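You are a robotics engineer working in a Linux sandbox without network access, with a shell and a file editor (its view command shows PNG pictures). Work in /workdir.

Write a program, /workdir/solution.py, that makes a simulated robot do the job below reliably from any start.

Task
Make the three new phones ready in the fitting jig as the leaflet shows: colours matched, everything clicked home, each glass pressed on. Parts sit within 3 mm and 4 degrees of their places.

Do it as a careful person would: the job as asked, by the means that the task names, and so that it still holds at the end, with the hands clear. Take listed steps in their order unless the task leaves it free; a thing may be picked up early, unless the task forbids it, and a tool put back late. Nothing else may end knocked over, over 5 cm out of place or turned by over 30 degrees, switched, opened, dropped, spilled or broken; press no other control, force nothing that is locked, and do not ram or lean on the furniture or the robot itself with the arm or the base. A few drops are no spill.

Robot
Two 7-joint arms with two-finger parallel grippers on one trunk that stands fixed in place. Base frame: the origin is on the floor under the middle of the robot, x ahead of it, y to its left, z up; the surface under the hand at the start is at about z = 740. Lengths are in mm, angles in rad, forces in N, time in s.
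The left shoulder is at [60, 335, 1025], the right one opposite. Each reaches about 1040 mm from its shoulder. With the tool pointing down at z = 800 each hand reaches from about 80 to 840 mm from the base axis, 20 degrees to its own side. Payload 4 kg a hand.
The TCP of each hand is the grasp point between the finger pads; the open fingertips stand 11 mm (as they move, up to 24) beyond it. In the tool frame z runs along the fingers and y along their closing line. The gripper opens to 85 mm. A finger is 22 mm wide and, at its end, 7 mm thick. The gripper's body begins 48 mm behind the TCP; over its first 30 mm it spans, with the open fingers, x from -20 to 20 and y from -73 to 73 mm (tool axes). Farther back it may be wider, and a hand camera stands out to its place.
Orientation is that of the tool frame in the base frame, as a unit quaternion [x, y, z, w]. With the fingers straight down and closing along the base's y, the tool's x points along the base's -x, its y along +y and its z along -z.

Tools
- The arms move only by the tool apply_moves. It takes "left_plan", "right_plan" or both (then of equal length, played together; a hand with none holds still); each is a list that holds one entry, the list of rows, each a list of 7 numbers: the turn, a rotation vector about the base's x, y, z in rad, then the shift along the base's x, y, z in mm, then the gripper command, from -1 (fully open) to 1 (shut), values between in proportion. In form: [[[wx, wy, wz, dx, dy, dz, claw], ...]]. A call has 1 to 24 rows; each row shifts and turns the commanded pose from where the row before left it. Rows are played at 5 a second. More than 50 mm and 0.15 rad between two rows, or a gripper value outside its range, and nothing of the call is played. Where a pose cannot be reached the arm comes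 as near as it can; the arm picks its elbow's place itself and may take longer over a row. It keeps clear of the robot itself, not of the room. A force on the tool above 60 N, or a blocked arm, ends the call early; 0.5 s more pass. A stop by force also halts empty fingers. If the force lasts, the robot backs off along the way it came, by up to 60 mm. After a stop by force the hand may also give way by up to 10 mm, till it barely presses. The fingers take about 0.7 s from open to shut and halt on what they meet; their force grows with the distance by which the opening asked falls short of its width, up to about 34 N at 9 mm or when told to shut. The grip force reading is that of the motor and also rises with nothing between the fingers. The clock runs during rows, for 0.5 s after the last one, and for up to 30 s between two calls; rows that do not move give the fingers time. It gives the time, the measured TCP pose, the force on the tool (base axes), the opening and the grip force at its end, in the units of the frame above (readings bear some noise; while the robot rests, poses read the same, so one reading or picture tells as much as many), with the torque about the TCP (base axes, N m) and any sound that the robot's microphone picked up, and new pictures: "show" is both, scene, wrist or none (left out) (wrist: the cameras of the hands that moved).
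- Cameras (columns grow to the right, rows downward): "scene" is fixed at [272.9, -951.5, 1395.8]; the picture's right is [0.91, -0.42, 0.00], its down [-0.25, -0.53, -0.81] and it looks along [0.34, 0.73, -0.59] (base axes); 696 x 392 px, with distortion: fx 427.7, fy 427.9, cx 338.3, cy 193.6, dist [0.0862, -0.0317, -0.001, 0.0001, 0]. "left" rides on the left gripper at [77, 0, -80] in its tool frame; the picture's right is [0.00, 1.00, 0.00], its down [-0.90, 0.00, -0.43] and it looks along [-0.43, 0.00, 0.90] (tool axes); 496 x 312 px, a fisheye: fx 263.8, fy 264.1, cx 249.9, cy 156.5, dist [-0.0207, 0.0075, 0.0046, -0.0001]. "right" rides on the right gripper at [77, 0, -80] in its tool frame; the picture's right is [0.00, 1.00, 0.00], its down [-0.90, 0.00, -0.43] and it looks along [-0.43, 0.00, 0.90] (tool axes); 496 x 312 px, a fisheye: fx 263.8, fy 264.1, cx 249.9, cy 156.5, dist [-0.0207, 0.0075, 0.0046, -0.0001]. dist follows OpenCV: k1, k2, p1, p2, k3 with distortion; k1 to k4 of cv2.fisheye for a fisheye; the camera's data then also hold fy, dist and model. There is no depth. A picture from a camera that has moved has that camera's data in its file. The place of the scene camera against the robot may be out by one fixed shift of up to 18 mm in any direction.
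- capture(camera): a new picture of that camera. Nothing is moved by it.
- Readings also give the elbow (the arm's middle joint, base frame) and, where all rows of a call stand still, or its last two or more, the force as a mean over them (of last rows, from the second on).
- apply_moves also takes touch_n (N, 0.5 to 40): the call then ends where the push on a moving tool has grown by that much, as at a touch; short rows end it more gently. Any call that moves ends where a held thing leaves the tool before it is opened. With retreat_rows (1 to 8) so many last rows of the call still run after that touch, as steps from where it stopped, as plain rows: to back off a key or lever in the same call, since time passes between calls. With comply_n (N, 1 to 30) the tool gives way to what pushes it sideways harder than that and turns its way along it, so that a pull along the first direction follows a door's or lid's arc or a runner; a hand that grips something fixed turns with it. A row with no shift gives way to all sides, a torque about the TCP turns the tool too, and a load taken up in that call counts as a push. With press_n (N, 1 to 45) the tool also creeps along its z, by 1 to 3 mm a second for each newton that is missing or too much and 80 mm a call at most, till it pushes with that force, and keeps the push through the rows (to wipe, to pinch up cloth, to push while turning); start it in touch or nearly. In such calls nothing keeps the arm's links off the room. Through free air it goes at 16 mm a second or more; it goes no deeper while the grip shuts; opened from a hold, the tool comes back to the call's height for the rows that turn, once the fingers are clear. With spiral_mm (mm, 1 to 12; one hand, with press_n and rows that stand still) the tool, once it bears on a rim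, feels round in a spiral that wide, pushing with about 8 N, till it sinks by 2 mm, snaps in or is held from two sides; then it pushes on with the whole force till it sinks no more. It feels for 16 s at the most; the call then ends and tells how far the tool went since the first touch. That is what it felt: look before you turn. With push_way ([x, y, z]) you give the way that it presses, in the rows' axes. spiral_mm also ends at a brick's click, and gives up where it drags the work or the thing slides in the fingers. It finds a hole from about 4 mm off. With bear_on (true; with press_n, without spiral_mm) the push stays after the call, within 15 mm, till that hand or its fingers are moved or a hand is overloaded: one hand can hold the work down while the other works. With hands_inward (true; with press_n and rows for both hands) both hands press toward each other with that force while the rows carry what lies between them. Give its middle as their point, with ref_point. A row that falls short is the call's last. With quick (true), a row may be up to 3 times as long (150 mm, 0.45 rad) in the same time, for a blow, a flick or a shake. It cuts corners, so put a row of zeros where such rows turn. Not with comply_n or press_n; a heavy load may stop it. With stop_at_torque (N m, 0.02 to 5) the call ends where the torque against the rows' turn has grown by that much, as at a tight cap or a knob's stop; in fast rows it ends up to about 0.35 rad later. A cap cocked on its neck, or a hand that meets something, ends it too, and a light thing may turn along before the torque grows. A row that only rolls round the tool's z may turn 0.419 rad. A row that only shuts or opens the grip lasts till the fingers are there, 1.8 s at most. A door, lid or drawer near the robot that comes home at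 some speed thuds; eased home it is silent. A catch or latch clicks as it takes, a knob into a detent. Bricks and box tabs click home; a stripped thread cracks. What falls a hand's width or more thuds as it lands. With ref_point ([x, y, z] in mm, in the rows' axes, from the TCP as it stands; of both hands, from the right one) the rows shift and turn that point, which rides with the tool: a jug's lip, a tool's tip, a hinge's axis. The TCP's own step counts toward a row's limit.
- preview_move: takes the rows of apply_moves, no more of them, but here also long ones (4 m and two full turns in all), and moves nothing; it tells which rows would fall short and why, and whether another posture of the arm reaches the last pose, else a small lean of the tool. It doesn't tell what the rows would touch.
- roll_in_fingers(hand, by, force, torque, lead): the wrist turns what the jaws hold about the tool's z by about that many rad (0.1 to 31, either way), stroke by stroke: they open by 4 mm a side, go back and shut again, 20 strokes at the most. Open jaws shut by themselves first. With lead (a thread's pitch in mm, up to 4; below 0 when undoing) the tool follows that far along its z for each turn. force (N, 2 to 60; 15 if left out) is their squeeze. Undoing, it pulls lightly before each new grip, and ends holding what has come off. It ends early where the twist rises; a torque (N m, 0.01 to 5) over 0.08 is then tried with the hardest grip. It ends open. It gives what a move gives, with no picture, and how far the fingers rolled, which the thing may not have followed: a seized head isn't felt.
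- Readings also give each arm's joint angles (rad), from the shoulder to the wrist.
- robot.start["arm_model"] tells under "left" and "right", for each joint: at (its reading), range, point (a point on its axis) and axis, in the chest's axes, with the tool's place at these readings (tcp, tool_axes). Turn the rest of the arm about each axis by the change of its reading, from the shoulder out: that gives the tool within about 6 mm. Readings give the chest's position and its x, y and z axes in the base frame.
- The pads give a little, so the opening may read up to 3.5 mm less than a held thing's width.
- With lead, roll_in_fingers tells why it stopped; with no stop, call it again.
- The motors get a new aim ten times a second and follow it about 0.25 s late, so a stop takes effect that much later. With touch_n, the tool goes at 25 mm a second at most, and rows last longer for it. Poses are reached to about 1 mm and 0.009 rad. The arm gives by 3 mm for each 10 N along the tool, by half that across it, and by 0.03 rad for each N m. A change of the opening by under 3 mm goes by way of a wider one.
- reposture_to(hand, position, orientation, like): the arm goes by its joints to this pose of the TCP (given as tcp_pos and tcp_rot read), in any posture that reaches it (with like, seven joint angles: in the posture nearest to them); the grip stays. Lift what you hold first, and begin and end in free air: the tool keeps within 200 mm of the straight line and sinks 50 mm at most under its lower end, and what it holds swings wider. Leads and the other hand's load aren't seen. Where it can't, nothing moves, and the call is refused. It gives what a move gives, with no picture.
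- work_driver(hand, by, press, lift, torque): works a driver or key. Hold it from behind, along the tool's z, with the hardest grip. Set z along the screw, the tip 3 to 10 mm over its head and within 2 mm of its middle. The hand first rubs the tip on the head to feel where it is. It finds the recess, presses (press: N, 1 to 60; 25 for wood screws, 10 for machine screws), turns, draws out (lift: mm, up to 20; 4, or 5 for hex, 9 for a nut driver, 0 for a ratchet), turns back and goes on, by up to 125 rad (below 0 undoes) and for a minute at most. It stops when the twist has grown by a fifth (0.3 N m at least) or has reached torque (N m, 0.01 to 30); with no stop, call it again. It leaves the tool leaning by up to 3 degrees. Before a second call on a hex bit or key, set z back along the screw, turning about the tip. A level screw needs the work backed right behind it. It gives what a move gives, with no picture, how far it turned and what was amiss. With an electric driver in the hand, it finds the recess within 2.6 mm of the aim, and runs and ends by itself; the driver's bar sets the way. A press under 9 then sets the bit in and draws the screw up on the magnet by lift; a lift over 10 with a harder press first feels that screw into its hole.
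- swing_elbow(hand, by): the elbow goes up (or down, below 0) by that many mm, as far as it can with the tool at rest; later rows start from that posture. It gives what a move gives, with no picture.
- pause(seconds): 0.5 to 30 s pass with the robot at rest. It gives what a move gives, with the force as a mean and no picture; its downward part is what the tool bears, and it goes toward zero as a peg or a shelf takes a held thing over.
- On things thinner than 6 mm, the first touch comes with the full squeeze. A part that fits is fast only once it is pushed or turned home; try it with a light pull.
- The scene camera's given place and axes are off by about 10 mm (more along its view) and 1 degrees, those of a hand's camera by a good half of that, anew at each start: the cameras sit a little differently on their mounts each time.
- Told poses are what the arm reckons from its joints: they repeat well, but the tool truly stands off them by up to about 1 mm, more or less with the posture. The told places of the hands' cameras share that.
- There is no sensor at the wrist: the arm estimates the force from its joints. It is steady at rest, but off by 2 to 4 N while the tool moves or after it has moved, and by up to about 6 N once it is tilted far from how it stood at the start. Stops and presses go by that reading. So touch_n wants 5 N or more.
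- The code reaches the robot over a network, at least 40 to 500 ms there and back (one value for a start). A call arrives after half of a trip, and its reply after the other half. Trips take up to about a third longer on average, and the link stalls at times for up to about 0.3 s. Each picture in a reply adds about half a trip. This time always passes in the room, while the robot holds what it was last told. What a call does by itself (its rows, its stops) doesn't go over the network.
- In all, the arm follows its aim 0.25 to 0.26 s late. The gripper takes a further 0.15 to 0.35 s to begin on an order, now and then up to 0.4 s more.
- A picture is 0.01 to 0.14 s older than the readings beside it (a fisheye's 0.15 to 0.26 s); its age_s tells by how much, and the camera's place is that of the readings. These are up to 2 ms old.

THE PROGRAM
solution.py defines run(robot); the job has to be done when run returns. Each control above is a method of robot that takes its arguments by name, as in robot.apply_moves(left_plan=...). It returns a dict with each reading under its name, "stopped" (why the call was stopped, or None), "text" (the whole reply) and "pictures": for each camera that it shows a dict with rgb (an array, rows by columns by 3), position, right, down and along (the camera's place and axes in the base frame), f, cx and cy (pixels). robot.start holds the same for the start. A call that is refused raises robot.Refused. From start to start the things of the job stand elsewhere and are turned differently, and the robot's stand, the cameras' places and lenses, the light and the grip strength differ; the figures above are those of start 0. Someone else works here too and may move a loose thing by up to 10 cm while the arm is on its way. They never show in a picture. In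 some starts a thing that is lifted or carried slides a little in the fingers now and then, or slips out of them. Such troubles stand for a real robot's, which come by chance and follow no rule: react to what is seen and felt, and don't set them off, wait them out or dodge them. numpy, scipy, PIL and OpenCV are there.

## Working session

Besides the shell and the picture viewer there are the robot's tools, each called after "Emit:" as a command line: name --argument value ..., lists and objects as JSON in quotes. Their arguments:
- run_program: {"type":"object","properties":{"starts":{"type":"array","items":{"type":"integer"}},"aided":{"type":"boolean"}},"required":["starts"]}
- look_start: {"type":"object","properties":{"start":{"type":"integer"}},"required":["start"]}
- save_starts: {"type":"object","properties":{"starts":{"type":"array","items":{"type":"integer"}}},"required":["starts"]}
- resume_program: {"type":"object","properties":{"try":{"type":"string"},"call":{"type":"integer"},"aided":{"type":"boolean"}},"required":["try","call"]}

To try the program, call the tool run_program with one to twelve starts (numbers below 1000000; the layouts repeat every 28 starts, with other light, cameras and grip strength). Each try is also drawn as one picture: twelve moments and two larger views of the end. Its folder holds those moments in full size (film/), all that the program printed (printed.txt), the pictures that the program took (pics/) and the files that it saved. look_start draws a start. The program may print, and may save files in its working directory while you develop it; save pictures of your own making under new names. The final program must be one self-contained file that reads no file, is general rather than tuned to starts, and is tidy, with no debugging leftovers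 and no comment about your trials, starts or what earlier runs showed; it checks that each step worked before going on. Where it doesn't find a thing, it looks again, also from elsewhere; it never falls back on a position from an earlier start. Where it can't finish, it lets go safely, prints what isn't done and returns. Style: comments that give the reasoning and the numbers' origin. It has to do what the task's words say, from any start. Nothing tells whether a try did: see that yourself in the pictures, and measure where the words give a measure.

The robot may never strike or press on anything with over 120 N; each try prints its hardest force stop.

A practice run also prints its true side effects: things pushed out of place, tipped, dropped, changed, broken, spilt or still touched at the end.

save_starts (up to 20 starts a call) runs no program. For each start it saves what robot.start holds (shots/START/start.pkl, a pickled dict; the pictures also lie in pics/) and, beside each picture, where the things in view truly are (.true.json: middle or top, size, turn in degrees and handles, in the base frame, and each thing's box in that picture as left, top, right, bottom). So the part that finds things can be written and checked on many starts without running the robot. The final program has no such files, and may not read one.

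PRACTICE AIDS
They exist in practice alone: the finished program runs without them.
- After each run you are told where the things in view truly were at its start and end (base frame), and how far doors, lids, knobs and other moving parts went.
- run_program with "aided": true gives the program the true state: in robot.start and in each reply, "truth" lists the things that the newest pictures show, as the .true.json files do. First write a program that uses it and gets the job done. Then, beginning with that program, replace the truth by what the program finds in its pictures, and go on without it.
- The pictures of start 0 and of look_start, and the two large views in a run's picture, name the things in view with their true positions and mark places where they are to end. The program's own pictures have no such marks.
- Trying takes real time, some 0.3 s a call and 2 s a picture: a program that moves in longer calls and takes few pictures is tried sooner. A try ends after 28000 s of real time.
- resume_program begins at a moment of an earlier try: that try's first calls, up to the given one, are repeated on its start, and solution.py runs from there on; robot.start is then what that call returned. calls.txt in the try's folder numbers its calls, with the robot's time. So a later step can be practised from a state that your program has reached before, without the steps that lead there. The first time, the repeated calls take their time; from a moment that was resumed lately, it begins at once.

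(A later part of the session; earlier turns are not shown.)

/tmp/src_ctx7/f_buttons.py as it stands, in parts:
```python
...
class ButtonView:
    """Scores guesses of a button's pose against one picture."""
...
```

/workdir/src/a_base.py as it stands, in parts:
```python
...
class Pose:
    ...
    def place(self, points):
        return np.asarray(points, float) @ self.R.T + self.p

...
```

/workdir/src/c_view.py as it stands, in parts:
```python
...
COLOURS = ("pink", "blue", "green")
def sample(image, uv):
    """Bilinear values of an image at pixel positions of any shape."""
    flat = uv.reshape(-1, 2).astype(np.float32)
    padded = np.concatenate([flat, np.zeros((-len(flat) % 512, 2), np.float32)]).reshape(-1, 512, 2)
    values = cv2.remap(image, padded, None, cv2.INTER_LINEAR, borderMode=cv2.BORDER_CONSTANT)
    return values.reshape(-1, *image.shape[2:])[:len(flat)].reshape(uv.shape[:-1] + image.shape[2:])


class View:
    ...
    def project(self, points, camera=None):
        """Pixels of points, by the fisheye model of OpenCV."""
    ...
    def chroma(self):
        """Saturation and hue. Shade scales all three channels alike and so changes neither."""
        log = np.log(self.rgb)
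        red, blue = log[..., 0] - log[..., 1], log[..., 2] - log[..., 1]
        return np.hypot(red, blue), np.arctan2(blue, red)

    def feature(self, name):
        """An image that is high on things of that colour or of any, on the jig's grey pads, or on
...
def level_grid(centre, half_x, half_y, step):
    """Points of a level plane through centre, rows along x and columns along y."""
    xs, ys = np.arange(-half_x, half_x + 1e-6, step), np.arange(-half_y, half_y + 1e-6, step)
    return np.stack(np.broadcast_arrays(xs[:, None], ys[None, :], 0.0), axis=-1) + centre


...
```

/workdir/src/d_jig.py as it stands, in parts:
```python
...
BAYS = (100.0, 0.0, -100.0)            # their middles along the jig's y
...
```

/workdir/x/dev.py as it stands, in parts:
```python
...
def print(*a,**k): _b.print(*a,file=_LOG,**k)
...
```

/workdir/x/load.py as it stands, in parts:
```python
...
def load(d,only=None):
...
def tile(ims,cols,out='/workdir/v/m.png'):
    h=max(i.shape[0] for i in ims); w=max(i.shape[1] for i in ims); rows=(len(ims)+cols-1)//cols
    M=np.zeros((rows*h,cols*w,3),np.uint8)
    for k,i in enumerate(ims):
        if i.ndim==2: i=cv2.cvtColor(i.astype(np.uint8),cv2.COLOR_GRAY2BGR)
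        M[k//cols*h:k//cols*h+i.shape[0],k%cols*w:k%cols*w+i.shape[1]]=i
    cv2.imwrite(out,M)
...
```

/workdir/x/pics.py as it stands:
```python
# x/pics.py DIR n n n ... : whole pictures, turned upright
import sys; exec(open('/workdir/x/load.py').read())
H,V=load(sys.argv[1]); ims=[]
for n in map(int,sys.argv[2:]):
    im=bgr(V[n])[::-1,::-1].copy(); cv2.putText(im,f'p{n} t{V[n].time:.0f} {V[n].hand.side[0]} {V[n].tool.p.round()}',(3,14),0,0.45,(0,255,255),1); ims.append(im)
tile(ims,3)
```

View /workdir/v/m.png

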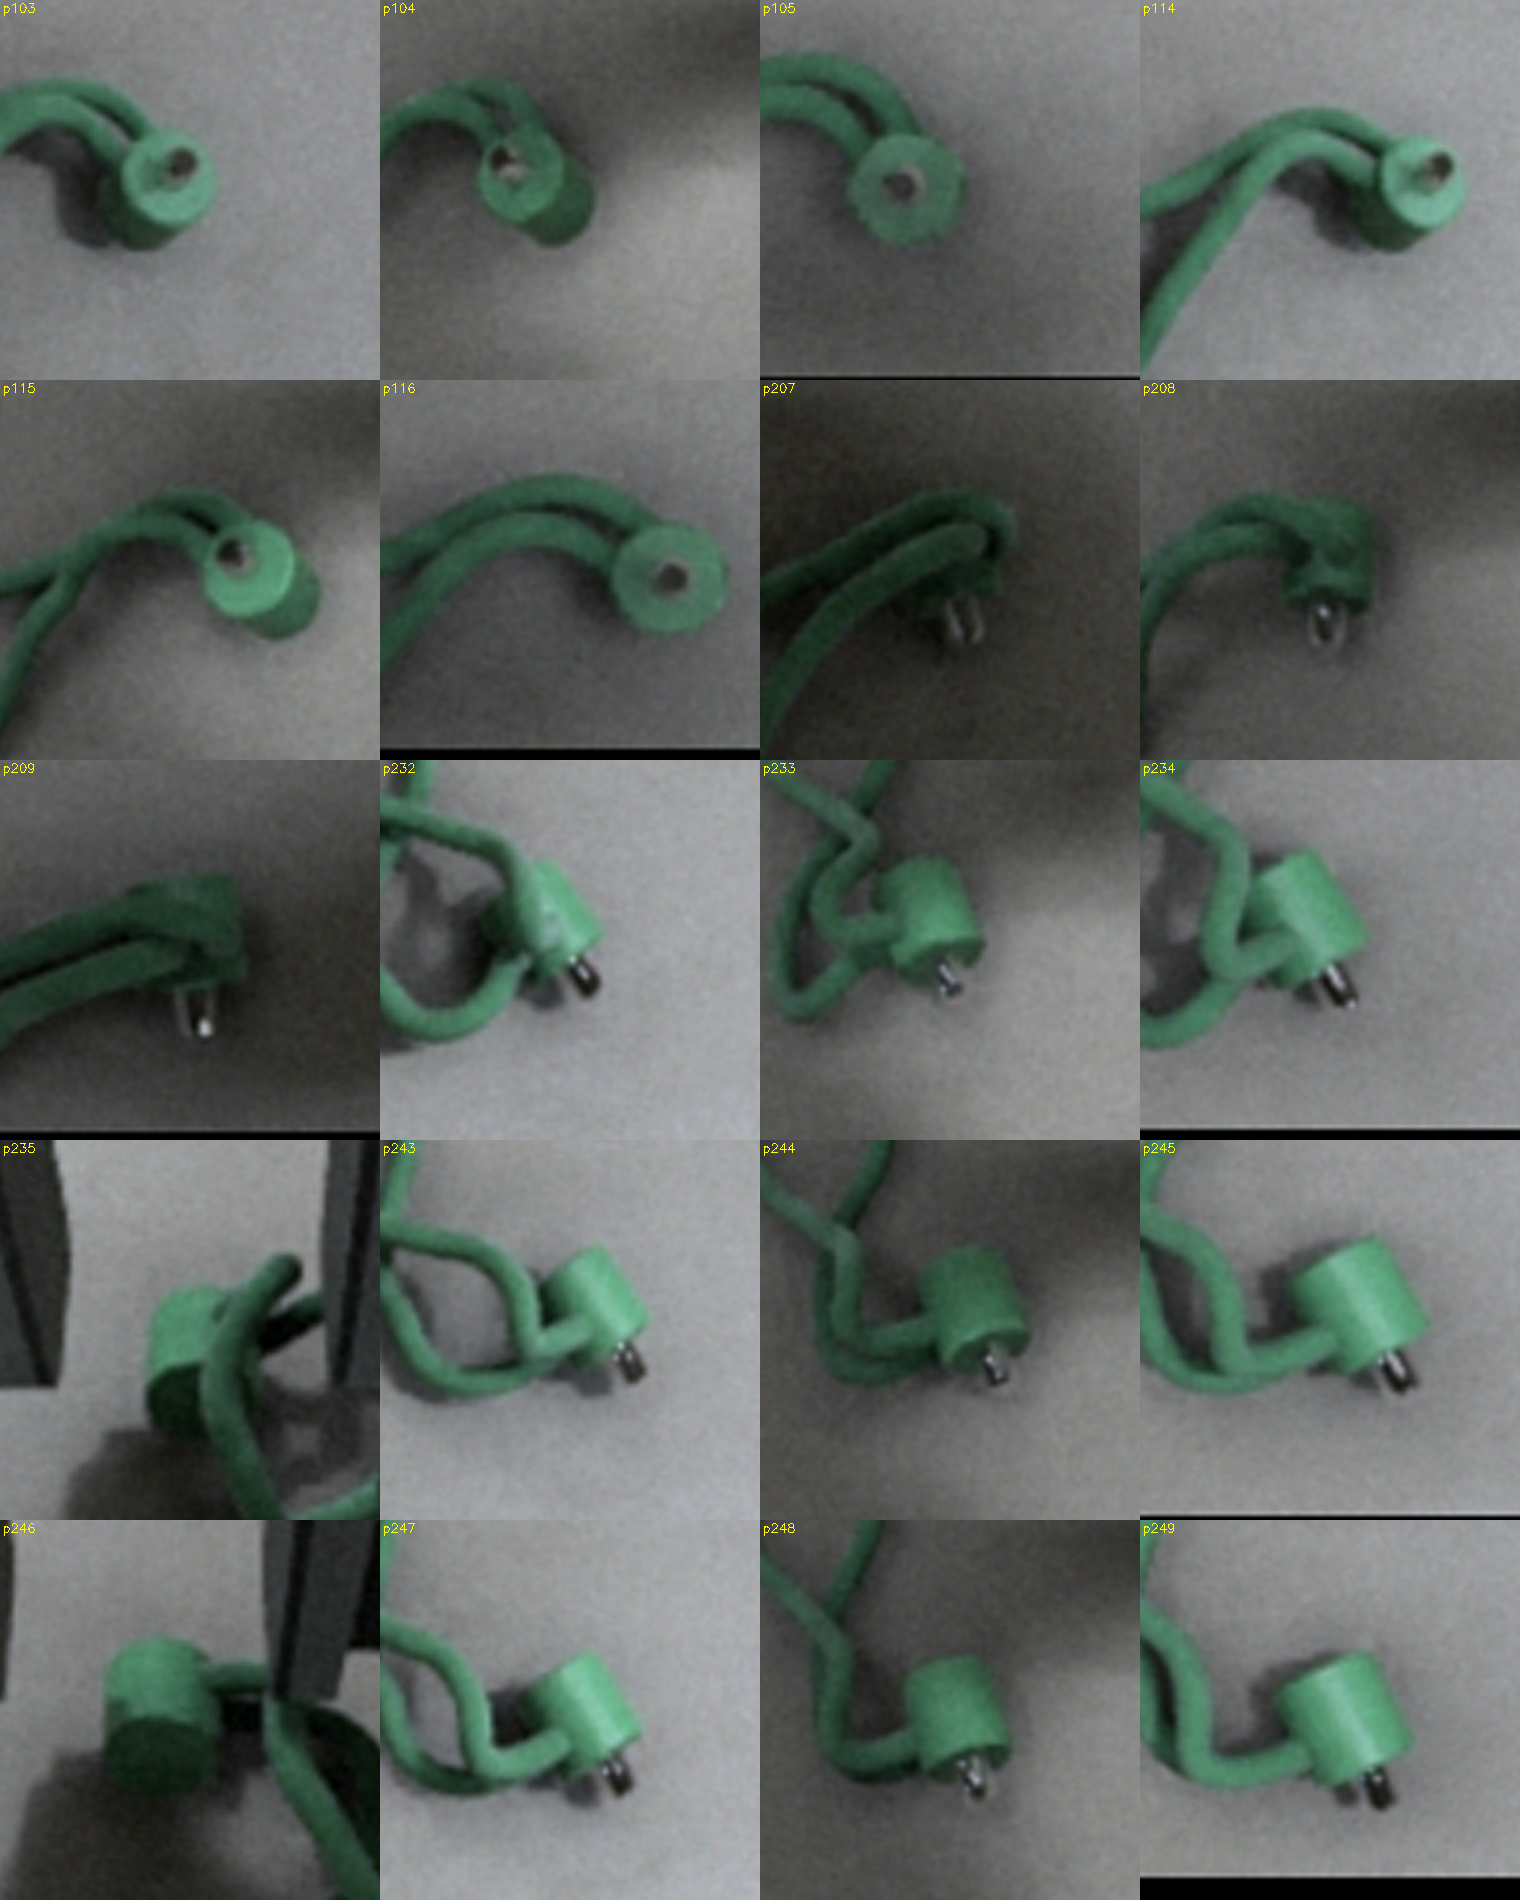

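```bash
cd /workdir; grep -n "t 20[6-9][0-9]\.\|t 21[01][0-9]\." runs/026_start101/log.txt | cut -c1-330; grep -n -B3 -A3 "^ *[0-9]*.*210[5-9]\|211[0-2]" runs/026_start101/calls.txt | cut -c1-300 | head -40; grep -v "stops so far" runs/026_start103/log.txt | cut -c1-200 | sed -n 1,75p
```

```text
488:      >> l t 2060.4 [ 647.7 -140.1  804. ] ['stops so far: 1, the hardest at 60 N']
489:      >> l t 2061.8 [ 647.8 -139.8  848.7] ['stops so far: 1, the hardest at 60 N']
491:      >> l t 2066.7 [ 360.   519.1 1000.2] ['stops so far: 1, the hardest at 60 N']
492:      >> r t 2067.6 [ 360.3 -520.3 1000.2] ['stops so far: 1, the hardest at 60 N']
493:      >> r t 2071.4 [672.3 -87.4 816.4] ['stops so far: 1, the hardest at 60 N']
494:      >> r t 2073.1 [ 672.5 -218.8  817. ] ['stops so far: 1, the hardest at 60 N']
495:      >> r t 2074.7 [ 715.9 -152.2  817.2] ['stops so far: 1, the hardest at 60 N']
499:      >> r t 2077.9 [ 716.1 -152.2  817.4] ['stops so far: 1, the hardest at 60 N']
500:      >> r t 2080.0 [ 670.  -110.5  817.4] ['stops so far: 1, the hardest at 60 N']
501:      >> r t 2081.8 [ 669.7 -240.6  816.8] ['stops so far: 1, the hardest at 60 N']
502:      >> r t 2083.3 [ 712.8 -174.7  816.7] ['stops so far: 1, the hardest at 60 N']
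504:      >> r t 2087.2 [ 624.9 -175.9  950.6] ['stops so far: 1, the hardest at 60 N']
505:      >> r t 2088.4 [ 625.  -175.9  950.1] ['stops so far: 1, the hardest at 60 N']
506:      >> r t 2090.4 [ 691.4 -111.6  816.3] ['stops so far: 1, the hardest at 60 N']
507:      >> r t 2092.2 [ 691.8 -243.6  817.1] ['stops so far: 1, the hardest at 60 N']
508:      >> r t 2093.7 [ 734.9 -176.6  816.8] ['stops so far: 1, the hardest at 60 N']
512:      >> r t 2097.7 [ 735.1 -176.5  817.1] ['stops so far: 1, the hardest at 60 N']
513:      >> r t 2099.4 [ 738.5 -168.5  846.4] ['stops so far: 1, the hardest at 60 N']
515:      >> r t 2101.4 [ 738.6 -168.7  846.2] ['stops so far: 1, the hardest at 60 N']
516:      >> r t 2109.8 [ 691.2 -173.8  805.9] ['stops so far: 1, the hardest at 60 N']
518:      >> r t 2111.1 [ 691.2 -173.9  805.7] ['stops so far: 1, the hardest at 60 N']
519:      >> r t 2112.4 [ 691.4 -175.   835.1] ['stops so far: 1, the hardest at 60 N']
521:      >> r t 2113.8 [ 691.4 -175.   835.3] ['stops so far: 1, the hardest at 60 N']
1191-1191 2099.4 s apply_moves
1192-1192 2099.5 s capture
1193-1193 2101.4 s apply_moves
1194:1194 2106.8 s apply_moves
1195:1195 2108.8 s apply_moves
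1196:1196 2109.8 s apply_moves
1197:1197 2111.1 s apply_moves
1198:1198 2112.4 s apply_moves
1199-1199 2113.8 s apply_moves
1200-1200 2119.3 s apply_moves
1201-1201 2121.4 s apply_moves
== park blue t=71.0 pic 24
   p24 button score 0.70 near [ 805.  -216.5] [ 800.1 -218.9  754.6] y15.6 t15.2| true-est [ 0.1 -1.1 -1.7] yaw 8 tilt 12
   plan right pick 19 put 7 goal [744.6 -63.8 757. ] y0.0 t0.0
      >> l t 147.0 [844.3 -69.1 782.8] ['TOUCH']
      >> l t 149.2 [849.  -71.8 781.4] ['left_still pressing with: 20']
   steady left [849.  -71.8 781.4] F [-14.4, 4.6, 16.9]
      >> r t 151.2 [ 793.9 -219.9  804.6] ['left_still pressing with: 20']
      >> r t 157.1 [ 727.2 -219.4  806.9] ['left_still pressing with: 20']
   took w13.6
      >> r t 175.3 [743.1 -65.2 783.1] ['TOUCH']
   hole at [0.5 0.4 2.1]
   release [745.1 -63.3 759.1] y0.1 t0.2 F [0.3, 0.7, 1.5] w13.6->56.0 joints 0
   p28 button score 0.68 near [745.1 -63.3] [744.5 -63.9 758. ] y-15.0 t4.2| true-est [-0.7 -1.1 -1. ] yaw -7 tilt 0
== park pink t=192.8 pic 31
   p31 button score 0.72 near [637.  236.5] [637.6 236.  750.8] y160.7 t47.9| true-est [0.3 0.  0.2] yaw 162 tilt 51
   plan right pick 32 put 14 goal [744.6  21.2 757. ] y-15.0 t0.0
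   took w13.9
      >> r t 244.6 [739.8  10.9 786.7] ['TOUCH']
      >> r t 251.0 [740.2  13.1 784. ] ['TOUCH']
      >> r t 256.6 [738.4   9.7 786.8] ['TOUCH']
      >> r t 262.8 [740.9  10.  786.9] ['TOUCH']
      >> r t 269.1 [737.8  11.9 786.5] ['TOUCH']
      >> r t 275.2 [741.1  15.  787. ] ['TOUCH']
      >> r t 281.0 [737.5   7.7 786.8] ['TOUCH']
      >> r t 287.4 [738.1  13.4 786.7] ['TOUCH']
      >> r t 294.6 [741.3  12.1 781.1] ['TOUCH']
   hole at [2.2 1.1 2.3]
   release [746.9  22.4 759.4] y-14.7 t0.6 F [0.9, 0.8, 1.2] w13.6->56.0 joints 0
   p35 button score 0.66 near [746.9  22.4] [744.4  20.4 758. ] y-15.0 t3.3| true-est [-0.6 -0.4 -1. ] yaw -11 tilt 0
== park green t=306.3 pic 38
   p38 button score 0.43 near [536.5  89.5] [544.5  66.4 751.8] y145.5 t67.1| true-est [-72.7  64.6   1.4] yaw 28 tilt 2
   no plan
   no plan
   cord plan left [478.  139.7 767.4] y180.0 t0.0
      >> l t 330.6 [478.3 138.6 784.8] ['TOUCH']
Setback: the fingers missed the green strap.
== park green t=335.3 pic 42
   p42 button score 0.38 near [544.5  66.4] [544.1   3.8 752.9] y-90.0 t72.0| true-est [-73.3 135.2  -3. ] yaw 32 tilt 53
   p45 button score 0.38 near [544.1   3.8] [544.1 -33.3 752.9] y95.6 t70.8| true-est [-73.3 172.3  -2.9] yaw 32 tilt 53
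   no plan
   no plan
Setback: the green strap cannot be gripped where it lies.
== park green t=355.7 pic 49
   p49 button score 0.25 near [544.1 -33.3] [ 545.5 -106.6  748.7] y-85.0 t69.9| true-est [201.3  41.6   6.3] yaw -7 tilt 0
   p53 button score 0.44 near [522.6  98.2] [467.3 141.3 750.9] y22.3 t53.8| true-est [ 0.2  0.1 -0.1] yaw 32 tilt 53
   p56 button score 0.65 near [467.3 141.3] [467.2 140.9 750.8] y21.5 t54.2| true-est [0.4 0.5 0. ] yaw 32 tilt 53
   plan right pick 16 put 29 goal [ 744.7 -147.3  757.9] y14.9 t8.0
   took w13.9
      >> r t 408.8 [ 743.2 -160.9  778.2] ['TOUCH']
   hole at [ 0.3 -0.6  0.8]
   release [ 745.  -147.8  758.7] y14.6 t7.9 F [2.1, 2.0, 1.8] w13.9->56.0 joints 0
   p60 button score 0.63 near [ 745.  -147.8] [ 743.9 -148.5  757.1] y30.0 t2.4| true-est [-1.1 -0.5 -0.1] yaw 26 tilt 0
== pink case -> pink t=419.8 pic 63
   p63 find True pink case [521.5 142.4 740. ] y2.1 t0.0 | true-est [-2.  -0.7 -0.5] yaw 2 tilt 0
   stereo pink case [519.6 142.9 740. ] y2.2 t0.0 | true-est [-0.1 -1.2 -0.5] yaw 2 tilt 0
   took right w62.0 pitch 0 tool yaw 3 pink case [520.  142.9 740. ] y2.2 t0.0 | true-est [-0.5 -1.2 -0.5] yaw 2 tilt 0
   p66 in hand [ 0.  -0.1  0. ] [-0.  -0.  -5.1] | true-est [-0.1 -0.7  0. ] yaw 0 tilt 0
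      >> r t 443.6 [595.5  36.1 771.6] ['TOUCH']
   touch err [-0.1  0.  -0.1] rot [-0.   2.   0.4] F [0.7, 0.7, 1.4]
      press 8.0 {} moved [-0.1  0.   0. ] F [1.0, 0.7, 4.3]
   release [622.3  36.2 751.8] y0.1 t0.3 F [1.0, 0.7, 4.3] w62.0->76.0 joints 0
   p67 misfit 1.2 goal [622.6  36.1 752. ] y0.0 t0.0 pink case [623.8  36.2 752. ] y0.1 t0.0 | true-est [-2.3 -0.2 -0.5] yaw 0 tilt 0
== blue case -> blue t=449.5 pic 68
   p68 find True blue case [476.4 357.  740. ] y-21.9 t0.0 | true-est [ 0.7 -0.2 -0.5] yaw -22 tilt 0
   stereo blue case [476.4 357.  740. ] y-21.8 t0.0 | true-est [ 0.7 -0.2 -0.5] yaw -22 tilt 0
   took left w62.0 pitch 0 tool yaw 338 blue case [476.7 356.8 740. ] y-21.8 t0.0 | true-est [ 0.3 -0.1 -0.5] yaw -22 tilt 0
   p71 in hand [0.1 0.1 0. ] [ 0.  -0.   6.2] | true-est [ 0.7 -0.5  0.1] yaw 0 tilt 0
   touch err [ 0.1 -0.2 -0.4] rot [ 2.   4.  -1.5] F [1.0, 1.6, 5.8]
      press 8.0 {} moved [-0.2  0.   0. ] F [1.0, 0.9, 4.7]
   release [622.  -64.6 751.5] y0.0 t0.2 F [1.0, 0.9, 4.7] w62.0->76.0 joints 0
   p72 misfit 2.0 goal [622.1 -64.5 752. ] y0.1 t0.0 blue case [624.1 -64.5 752. ] y-0.1 t0.0 | true-est [-1.6  0.6 -0.5] yaw 0 tilt 0
== green case -> green t=498.2 pic 73
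   p73 find True green case [592.5 238.5 736.6] y-0.3 t0.8 | true-est [-1.  -0.5  2.9] yaw -1 tilt 0
   stereo green case [591.2 238.6 740. ] y-0.6 t0.0 | true-est [ 0.3 -0.6 -0.5] yaw -1 tilt 0
   took left w62.0 pitch 8 tool yaw 0 green case [591.3 238.4 739.9] y-0.1 t0.0 | true-est [ 0.2 -0.4 -0.4] yaw -1 tilt 0
```

```bash
cd /workdir; cat x/btnstat.py; cat t11.py | head -50; for d in runs/021_* runs/026_*; do echo $d $(grep -c "" $d/log.txt) $(grep -E "^== (pink case|.* case)" $d/log.txt | head -1); done
```

```text
# outcome of every placement of a button in the holder: pick tilt, put lean, goal tilt, release offset -> next true tilt
import re,sys,glob
for d in sys.argv[1:]:
    L=open(d+'/log.txt').read().splitlines(); last=None; plan=None; hole=None; n=0; step=''
    for l in L:
        if l.startswith('=='): step=l[3:7]
        m=re.search(r'button score .*\] y(\S+) t(\S+)\| true-est (\[.*\]) yaw \S+ tilt (\d+)',l)
        if m:
            if hole: print(d[-2:],step,'from t%3s'%last,plan,'touches',n,hole,'-> tilt',m[4]); hole=None
            last=m[4]; n=0
        m=re.search(r'plan (\w+) pick (\d+) put (\d+) goal \[.*\] y(\S+) t(\S+)',l)
        if m: plan=f'{m[1][0]} pick {m[2]:>2} put {m[3]:>2} gy {float(m[4]):4.0f} gt {float(m[5]):2.0f}'
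        if 'TOUCH' in l: n+=1
        if 'hole at' in l: hole=l.split('at')[1]
exec(open('x/load.py').read())
for d in RUNS[int(sys.argv[1])::2]:
    H,V=load(d); room=room_of(H,V)
    for part in [Case(c) for c in COLOURS]+[Bumper(),Phone(),Glass()]: room.search(part)
    room.note_straps(); out=[]
    t0=time.time()
    for th in room.loose:
        if not th.part.two_ways and abs(th.pose.yaw)>1.57: th.pose=th.pose.reversed()
        r=[]
        for c in ([th.part.feature] if 'case' in th.part.name else COLOURS):
            h=plan_part(room,th,lambda hand:room.bay(hand,c,th.part))
            r.append('--' if h is None else h.hand.side[0]+'%d'%np.degrees(angle_between(h.grip.R[:,2],-Z))+('r' if abs(h.tool.R[2,1]-th.pose.R[2,1])>0.05 else ''))
        out.append(th.part.name[-5:][0]+':'+','.join(r)+('*' if any(th.overlaps(o) for o in room.loose if o is not th) else ''))
    print(d[-2:],H['left'].jig.p[:2].round(),' '.join(out),'%.1fs'%(time.time()-t0))
    for i,v in enumerate(V):
        if isinstance(v.tag,tuple) and v.tag[0]=='button' and v.tag[2]==0:
            c=np.array(v.tag[1]); W=[V[i],V[i+1],V[i+2] if V[i+2].chart('pink',c[None]-10*X)[1][0] else V[i+3]]
            col=max(COLOURS,key=lambda k:sum(w.chart(k,c[None]+[0,0,2])[0][0] for w in V[i:i+4]))
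            P,s=find_button(W,col,c,75,[t.pose.place(Case.EYELET-3*Z) for t in room.loose if t.part.feature==col]); room.straps[col].pose=P
            t0=time.time(); plan=plan_button(room,col,lambda hand:in_holder(room,hand,col)); how='hole'
            if plan is None: how='table'; sp=room.free_spot(np.array([440,0,740.]),50,50,room.straps[col]); plan=plan_button(room,col,lambda hand:on_table(sp))
            lean=lambda p:np.degrees(angle_between(p.R[:,2],-Z))
            print('    ',col,'%.2f'%s,P.p.round(),'e%.0f'%flat_distance(P.p,c),'tilt %.0f'%np.degrees(P.tilt),hole_is_free(room,col),how,plan and '%s pick %.0f put %.0f tilt %.0f strap %.0f'%(plan[0].hand.side,lean(plan[0].tool),lean(plan[1]@plan[0].grip),np.degrees(plan[1].tilt),np.degrees(plan[1].yaw)),'%.0fs'%(time.time()-t0))
runs/021_start57 522 == pink case -> pink t=398.4 pic 49
runs/021_start59 265 == pink case -> pink t=925.0 pic 86
runs/021_start60 209 == pink case -> pink t=598.2 pic 61
runs/021_start61 204 == pink case -> pink t=482.5 pic 61
runs/021_start62 262 == pink case -> pink t=364.0 pic 53
runs/021_start64 208 == pink case -> pink t=329.6 pic 45
runs/021_start66 187 == pink case -> pink t=354.1 pic 45
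runs/021_start68 178 == pink case -> pink t=379.1 pic 45
runs/021_start72 268 == pink case -> pink t=555.3 pic 61
runs/021_start73 312 == pink case -> pink t=772.6 pic 74
runs/021_start74 214 == pink case -> pink t=643.0 pic 79
runs/021_start75 298 == pink case -> pink t=321.3 pic 48
runs/026_start100 199 == pink case -> pink t=338.0 pic 49
runs/026_start101 827 == pink case -> pink t=927.8 pic 133
runs/026_start102 0
runs/026_start103 210 == pink case -> pink t=419.8 pic 63
runs/026_start84 0
runs/026_start85 206 == pink case -> pink t=388.9 pic 49
runs/026_start86 195 == pink case -> pink t=329.6 pic 45
runs/026_start90 0
runs/026_start91 176 == pink case -> pink t=280.3 pic 45
runs/026_start93 181 == pink case -> pink t=316.5 pic 45
runs/026_start94 199 == pink case -> pink t=277.8 pic 45
runs/026_start99 196 == pink case -> pink t=316.4 pic 45
```

```bash
cd /workdir; python3 x/pics.py runs/026_start103 38 39 40 42 43 44 45 46 47
```

```text
(no output)
```

View /workdir/v/m.png

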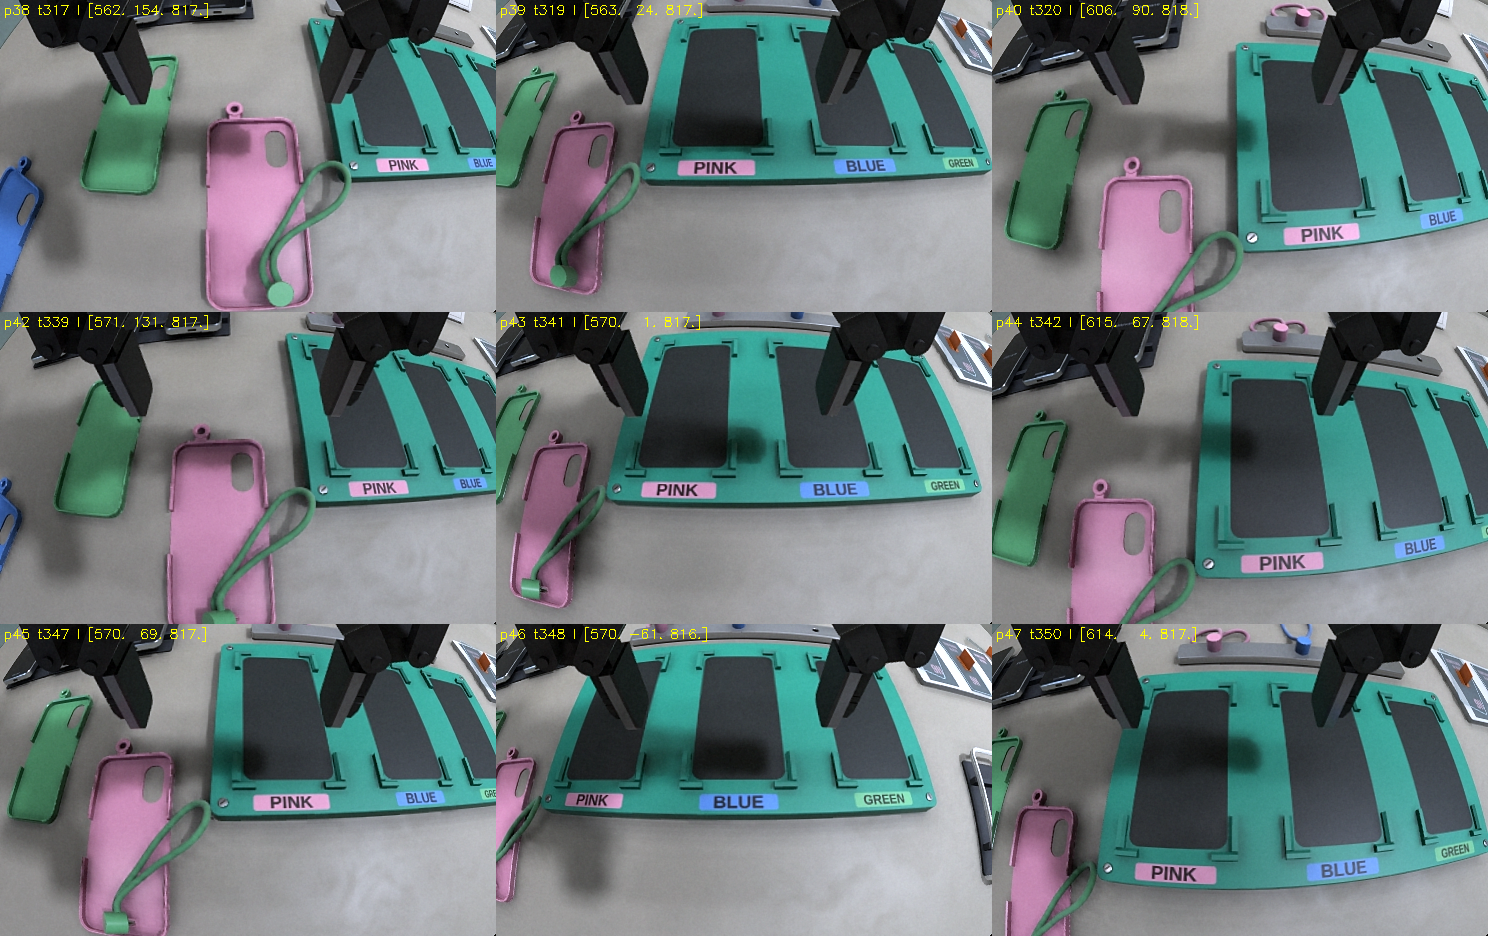

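```bash
cd /workdir; cat > t25.py <<'EOF'
exec(open('x/load.py').read())
H,V=load('runs/026_start103'); ims=[]
for n in (38,39,40):
    v=V[n]; b=ButtonView(v,'green')
    ims+=[ (v.feature('green')*255)[::-1,::-1], (b.colour*255)[::-1,::-1], (np.clip((v.chroma[1]%(2*np.pi)-2.8)/1.6,0,1)*255*(v.chroma[0]>0.15))[::-1,::-1]]
tile(ims,3)
# hue statistics of plate and labels over runs
for d in sorted(glob.glob('runs/021_*')+glob.glob('runs/026_*')):
    import pickle
    H,V=load(d)
    out=[]
    for s,h in H.items():
        if h.jig is None: continue
        cal=[v for v in V[:24] if 'calibrate' in v.by and v.hand is h]
        def hue(pts):
            a=[]
            for v in cal:
                uv=v.project(h.jig.place(pts)); ok=sample(v.clear,uv)>0.99
                c=sample(v.rgb,uv)[ok]; l=np.log(c); a.append(np.c_[l[:,0]-l[:,1],l[:,2]-l[:,1]])
            a=np.concatenate(a); a=a[np.hypot(*a.T)>0.2]; m=np.median(a,0); return '%.2f/%.2f'%(np.arctan2(m[1],m[0])%(2*np.pi),np.hypot(*m))
        out.append(s[0]+' teal '+hue(level_grid([0,50,0],50,8,4.).reshape(-1,3))+' '+' '.join(c[0]+hue(level_grid([-77,y,0],4,20,2.).reshape(-1,3)) for c,y in zip(COLOURS,BAYS)))
    print(d[5:],' | '.join(out)); del H,V
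EOF
python3 t25.py
```

```text
021_start57 r teal 3.23/0.84 p0.82/0.26 b2.36/0.55 g3.48/0.43 | l teal 3.22/0.84 p0.80/0.28 b2.36/0.54 g3.47/0.45
021_start59 r teal 3.23/0.83 p0.70/0.34 b2.36/0.56 g3.46/0.45 | l teal 3.22/0.79 p0.69/0.35 b2.34/0.56 g3.45/0.46
021_start60 r teal 3.23/0.89 p0.69/0.34 b2.37/0.55 g3.46/0.43 | l teal 3.22/0.86 p0.70/0.35 b2.37/0.57 g3.45/0.45
021_start61 r teal 3.23/0.86 p0.67/0.34 b2.37/0.55 g3.45/0.45 | l teal 3.22/0.85 p0.67/0.34 b2.34/0.55 g3.45/0.46
021_start62 r teal 3.23/0.85 p0.70/0.33 b2.37/0.52 g3.48/0.40 | l teal 3.22/0.87 p0.74/0.32 b2.39/0.53 g3.47/0.42
021_start64 r teal 3.22/0.84 p0.71/0.34 b2.33/0.54 g3.43/0.43 | l teal 3.22/0.85 p0.71/0.34 b2.33/0.53 g3.44/0.44
021_start66 r teal 3.23/0.85 p0.70/0.34 b2.36/0.55 g3.43/0.42 | l teal 3.22/0.85 p0.70/0.34 b2.33/0.54 g3.43/0.45
021_start68 r teal 3.23/0.87 p0.72/0.33 b2.38/0.57 g3.39/0.43 | l teal 3.22/0.87 p0.70/0.35 b2.38/0.56 g3.39/0.45
021_start72 r teal 3.22/0.83 p0.69/0.34 b2.34/0.52 g3.43/0.41 | l teal 3.22/0.85 p0.72/0.33 b2.34/0.52 g3.43/0.44
021_start73 r teal 3.23/0.85 p0.68/0.34 b2.38/0.55 g3.45/0.46 | l teal 3.22/0.86 p0.68/0.35 b2.32/0.53 g3.43/0.45
021_start74 r teal 3.23/0.90 p0.69/0.34 b2.38/0.57 g3.45/0.44 | l teal 3.22/0.86 p0.69/0.35 b2.36/0.57 g3.45/0.46
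021_start75 r teal 3.22/0.84 p0.66/0.34 b2.40/0.55 g3.42/0.44 | l teal 3.22/0.86 p0.66/0.34 b2.37/0.50 g3.42/0.44
026_start100 r teal 3.22/0.83 p0.71/0.35 b2.33/0.54 g3.40/0.41 | l teal 3.23/0.84 p0.70/0.33 b2.35/0.53 g3.44/0.44
026_start101 r teal 3.23/0.84 p0.67/0.35 b2.36/0.55 g3.42/0.42 | l teal 3.22/0.88 p0.67/0.35 b2.38/0.52 g3.43/0.44
026_start102 r teal 3.23/0.86 p0.71/0.34 b2.37/0.56 g3.47/0.44 | l teal 3.22/0.86 p0.72/0.33 b2.36/0.54 g3.44/0.45
026_start103 r teal 3.22/0.85 p0.69/0.34 b2.35/0.54 g3.44/0.42 | l teal 3.21/0.88 p0.70/0.34 b2.36/0.54 g3.42/0.43
026_start84 r teal 3.23/0.79 p0.74/0.31 b2.32/0.51 g3.44/0.41 | l teal 3.23/0.77 p0.72/0.32 b2.35/0.52 g3.46/0.45
026_start85 r teal 3.22/0.86 p0.74/0.29 b2.38/0.56 g3.44/0.44 | l teal 3.22/0.86 p0.76/0.28 b2.36/0.55 g3.45/0.45
026_start86 r teal 3.23/0.80 p0.68/0.35 b2.34/0.55 g3.46/0.45 | l teal 3.22/0.80 p0.71/0.33 b2.34/0.55 g3.46/0.48
026_start90 r teal 3.23/0.85 p0.68/0.34 b2.33/0.53 g3.44/0.40 | l teal 3.22/0.85 p0.69/0.34 b2.36/0.55 g3.44/0.45
026_start91 r teal 3.24/0.79 p0.64/0.35 b2.34/0.55 g3.43/0.47 | l teal 3.23/0.79 p0.64/0.35 b2.34/0.53 g3.44/0.50
026_start93 r teal 3.22/0.88 p0.69/0.35 b2.31/0.58 g3.43/0.41 | l teal 3.22/0.86 p0.69/0.34 b2.32/0.57 g3.43/0.45
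026_start94 r teal 3.22/0.84 p0.67/0.34 b2.35/0.55 g3.44/0.46 | l teal 3.22/0.90 p0.67/0.33 b2.37/0.54 g3.45/0.50
026_start99 r teal 3.22/0.87 p0.72/0.33 b2.37/0.52 g3.45/0.40 | l teal 3.23/0.86 p0.72/0.32 b2.38/0.52 g3.46/0.43
```

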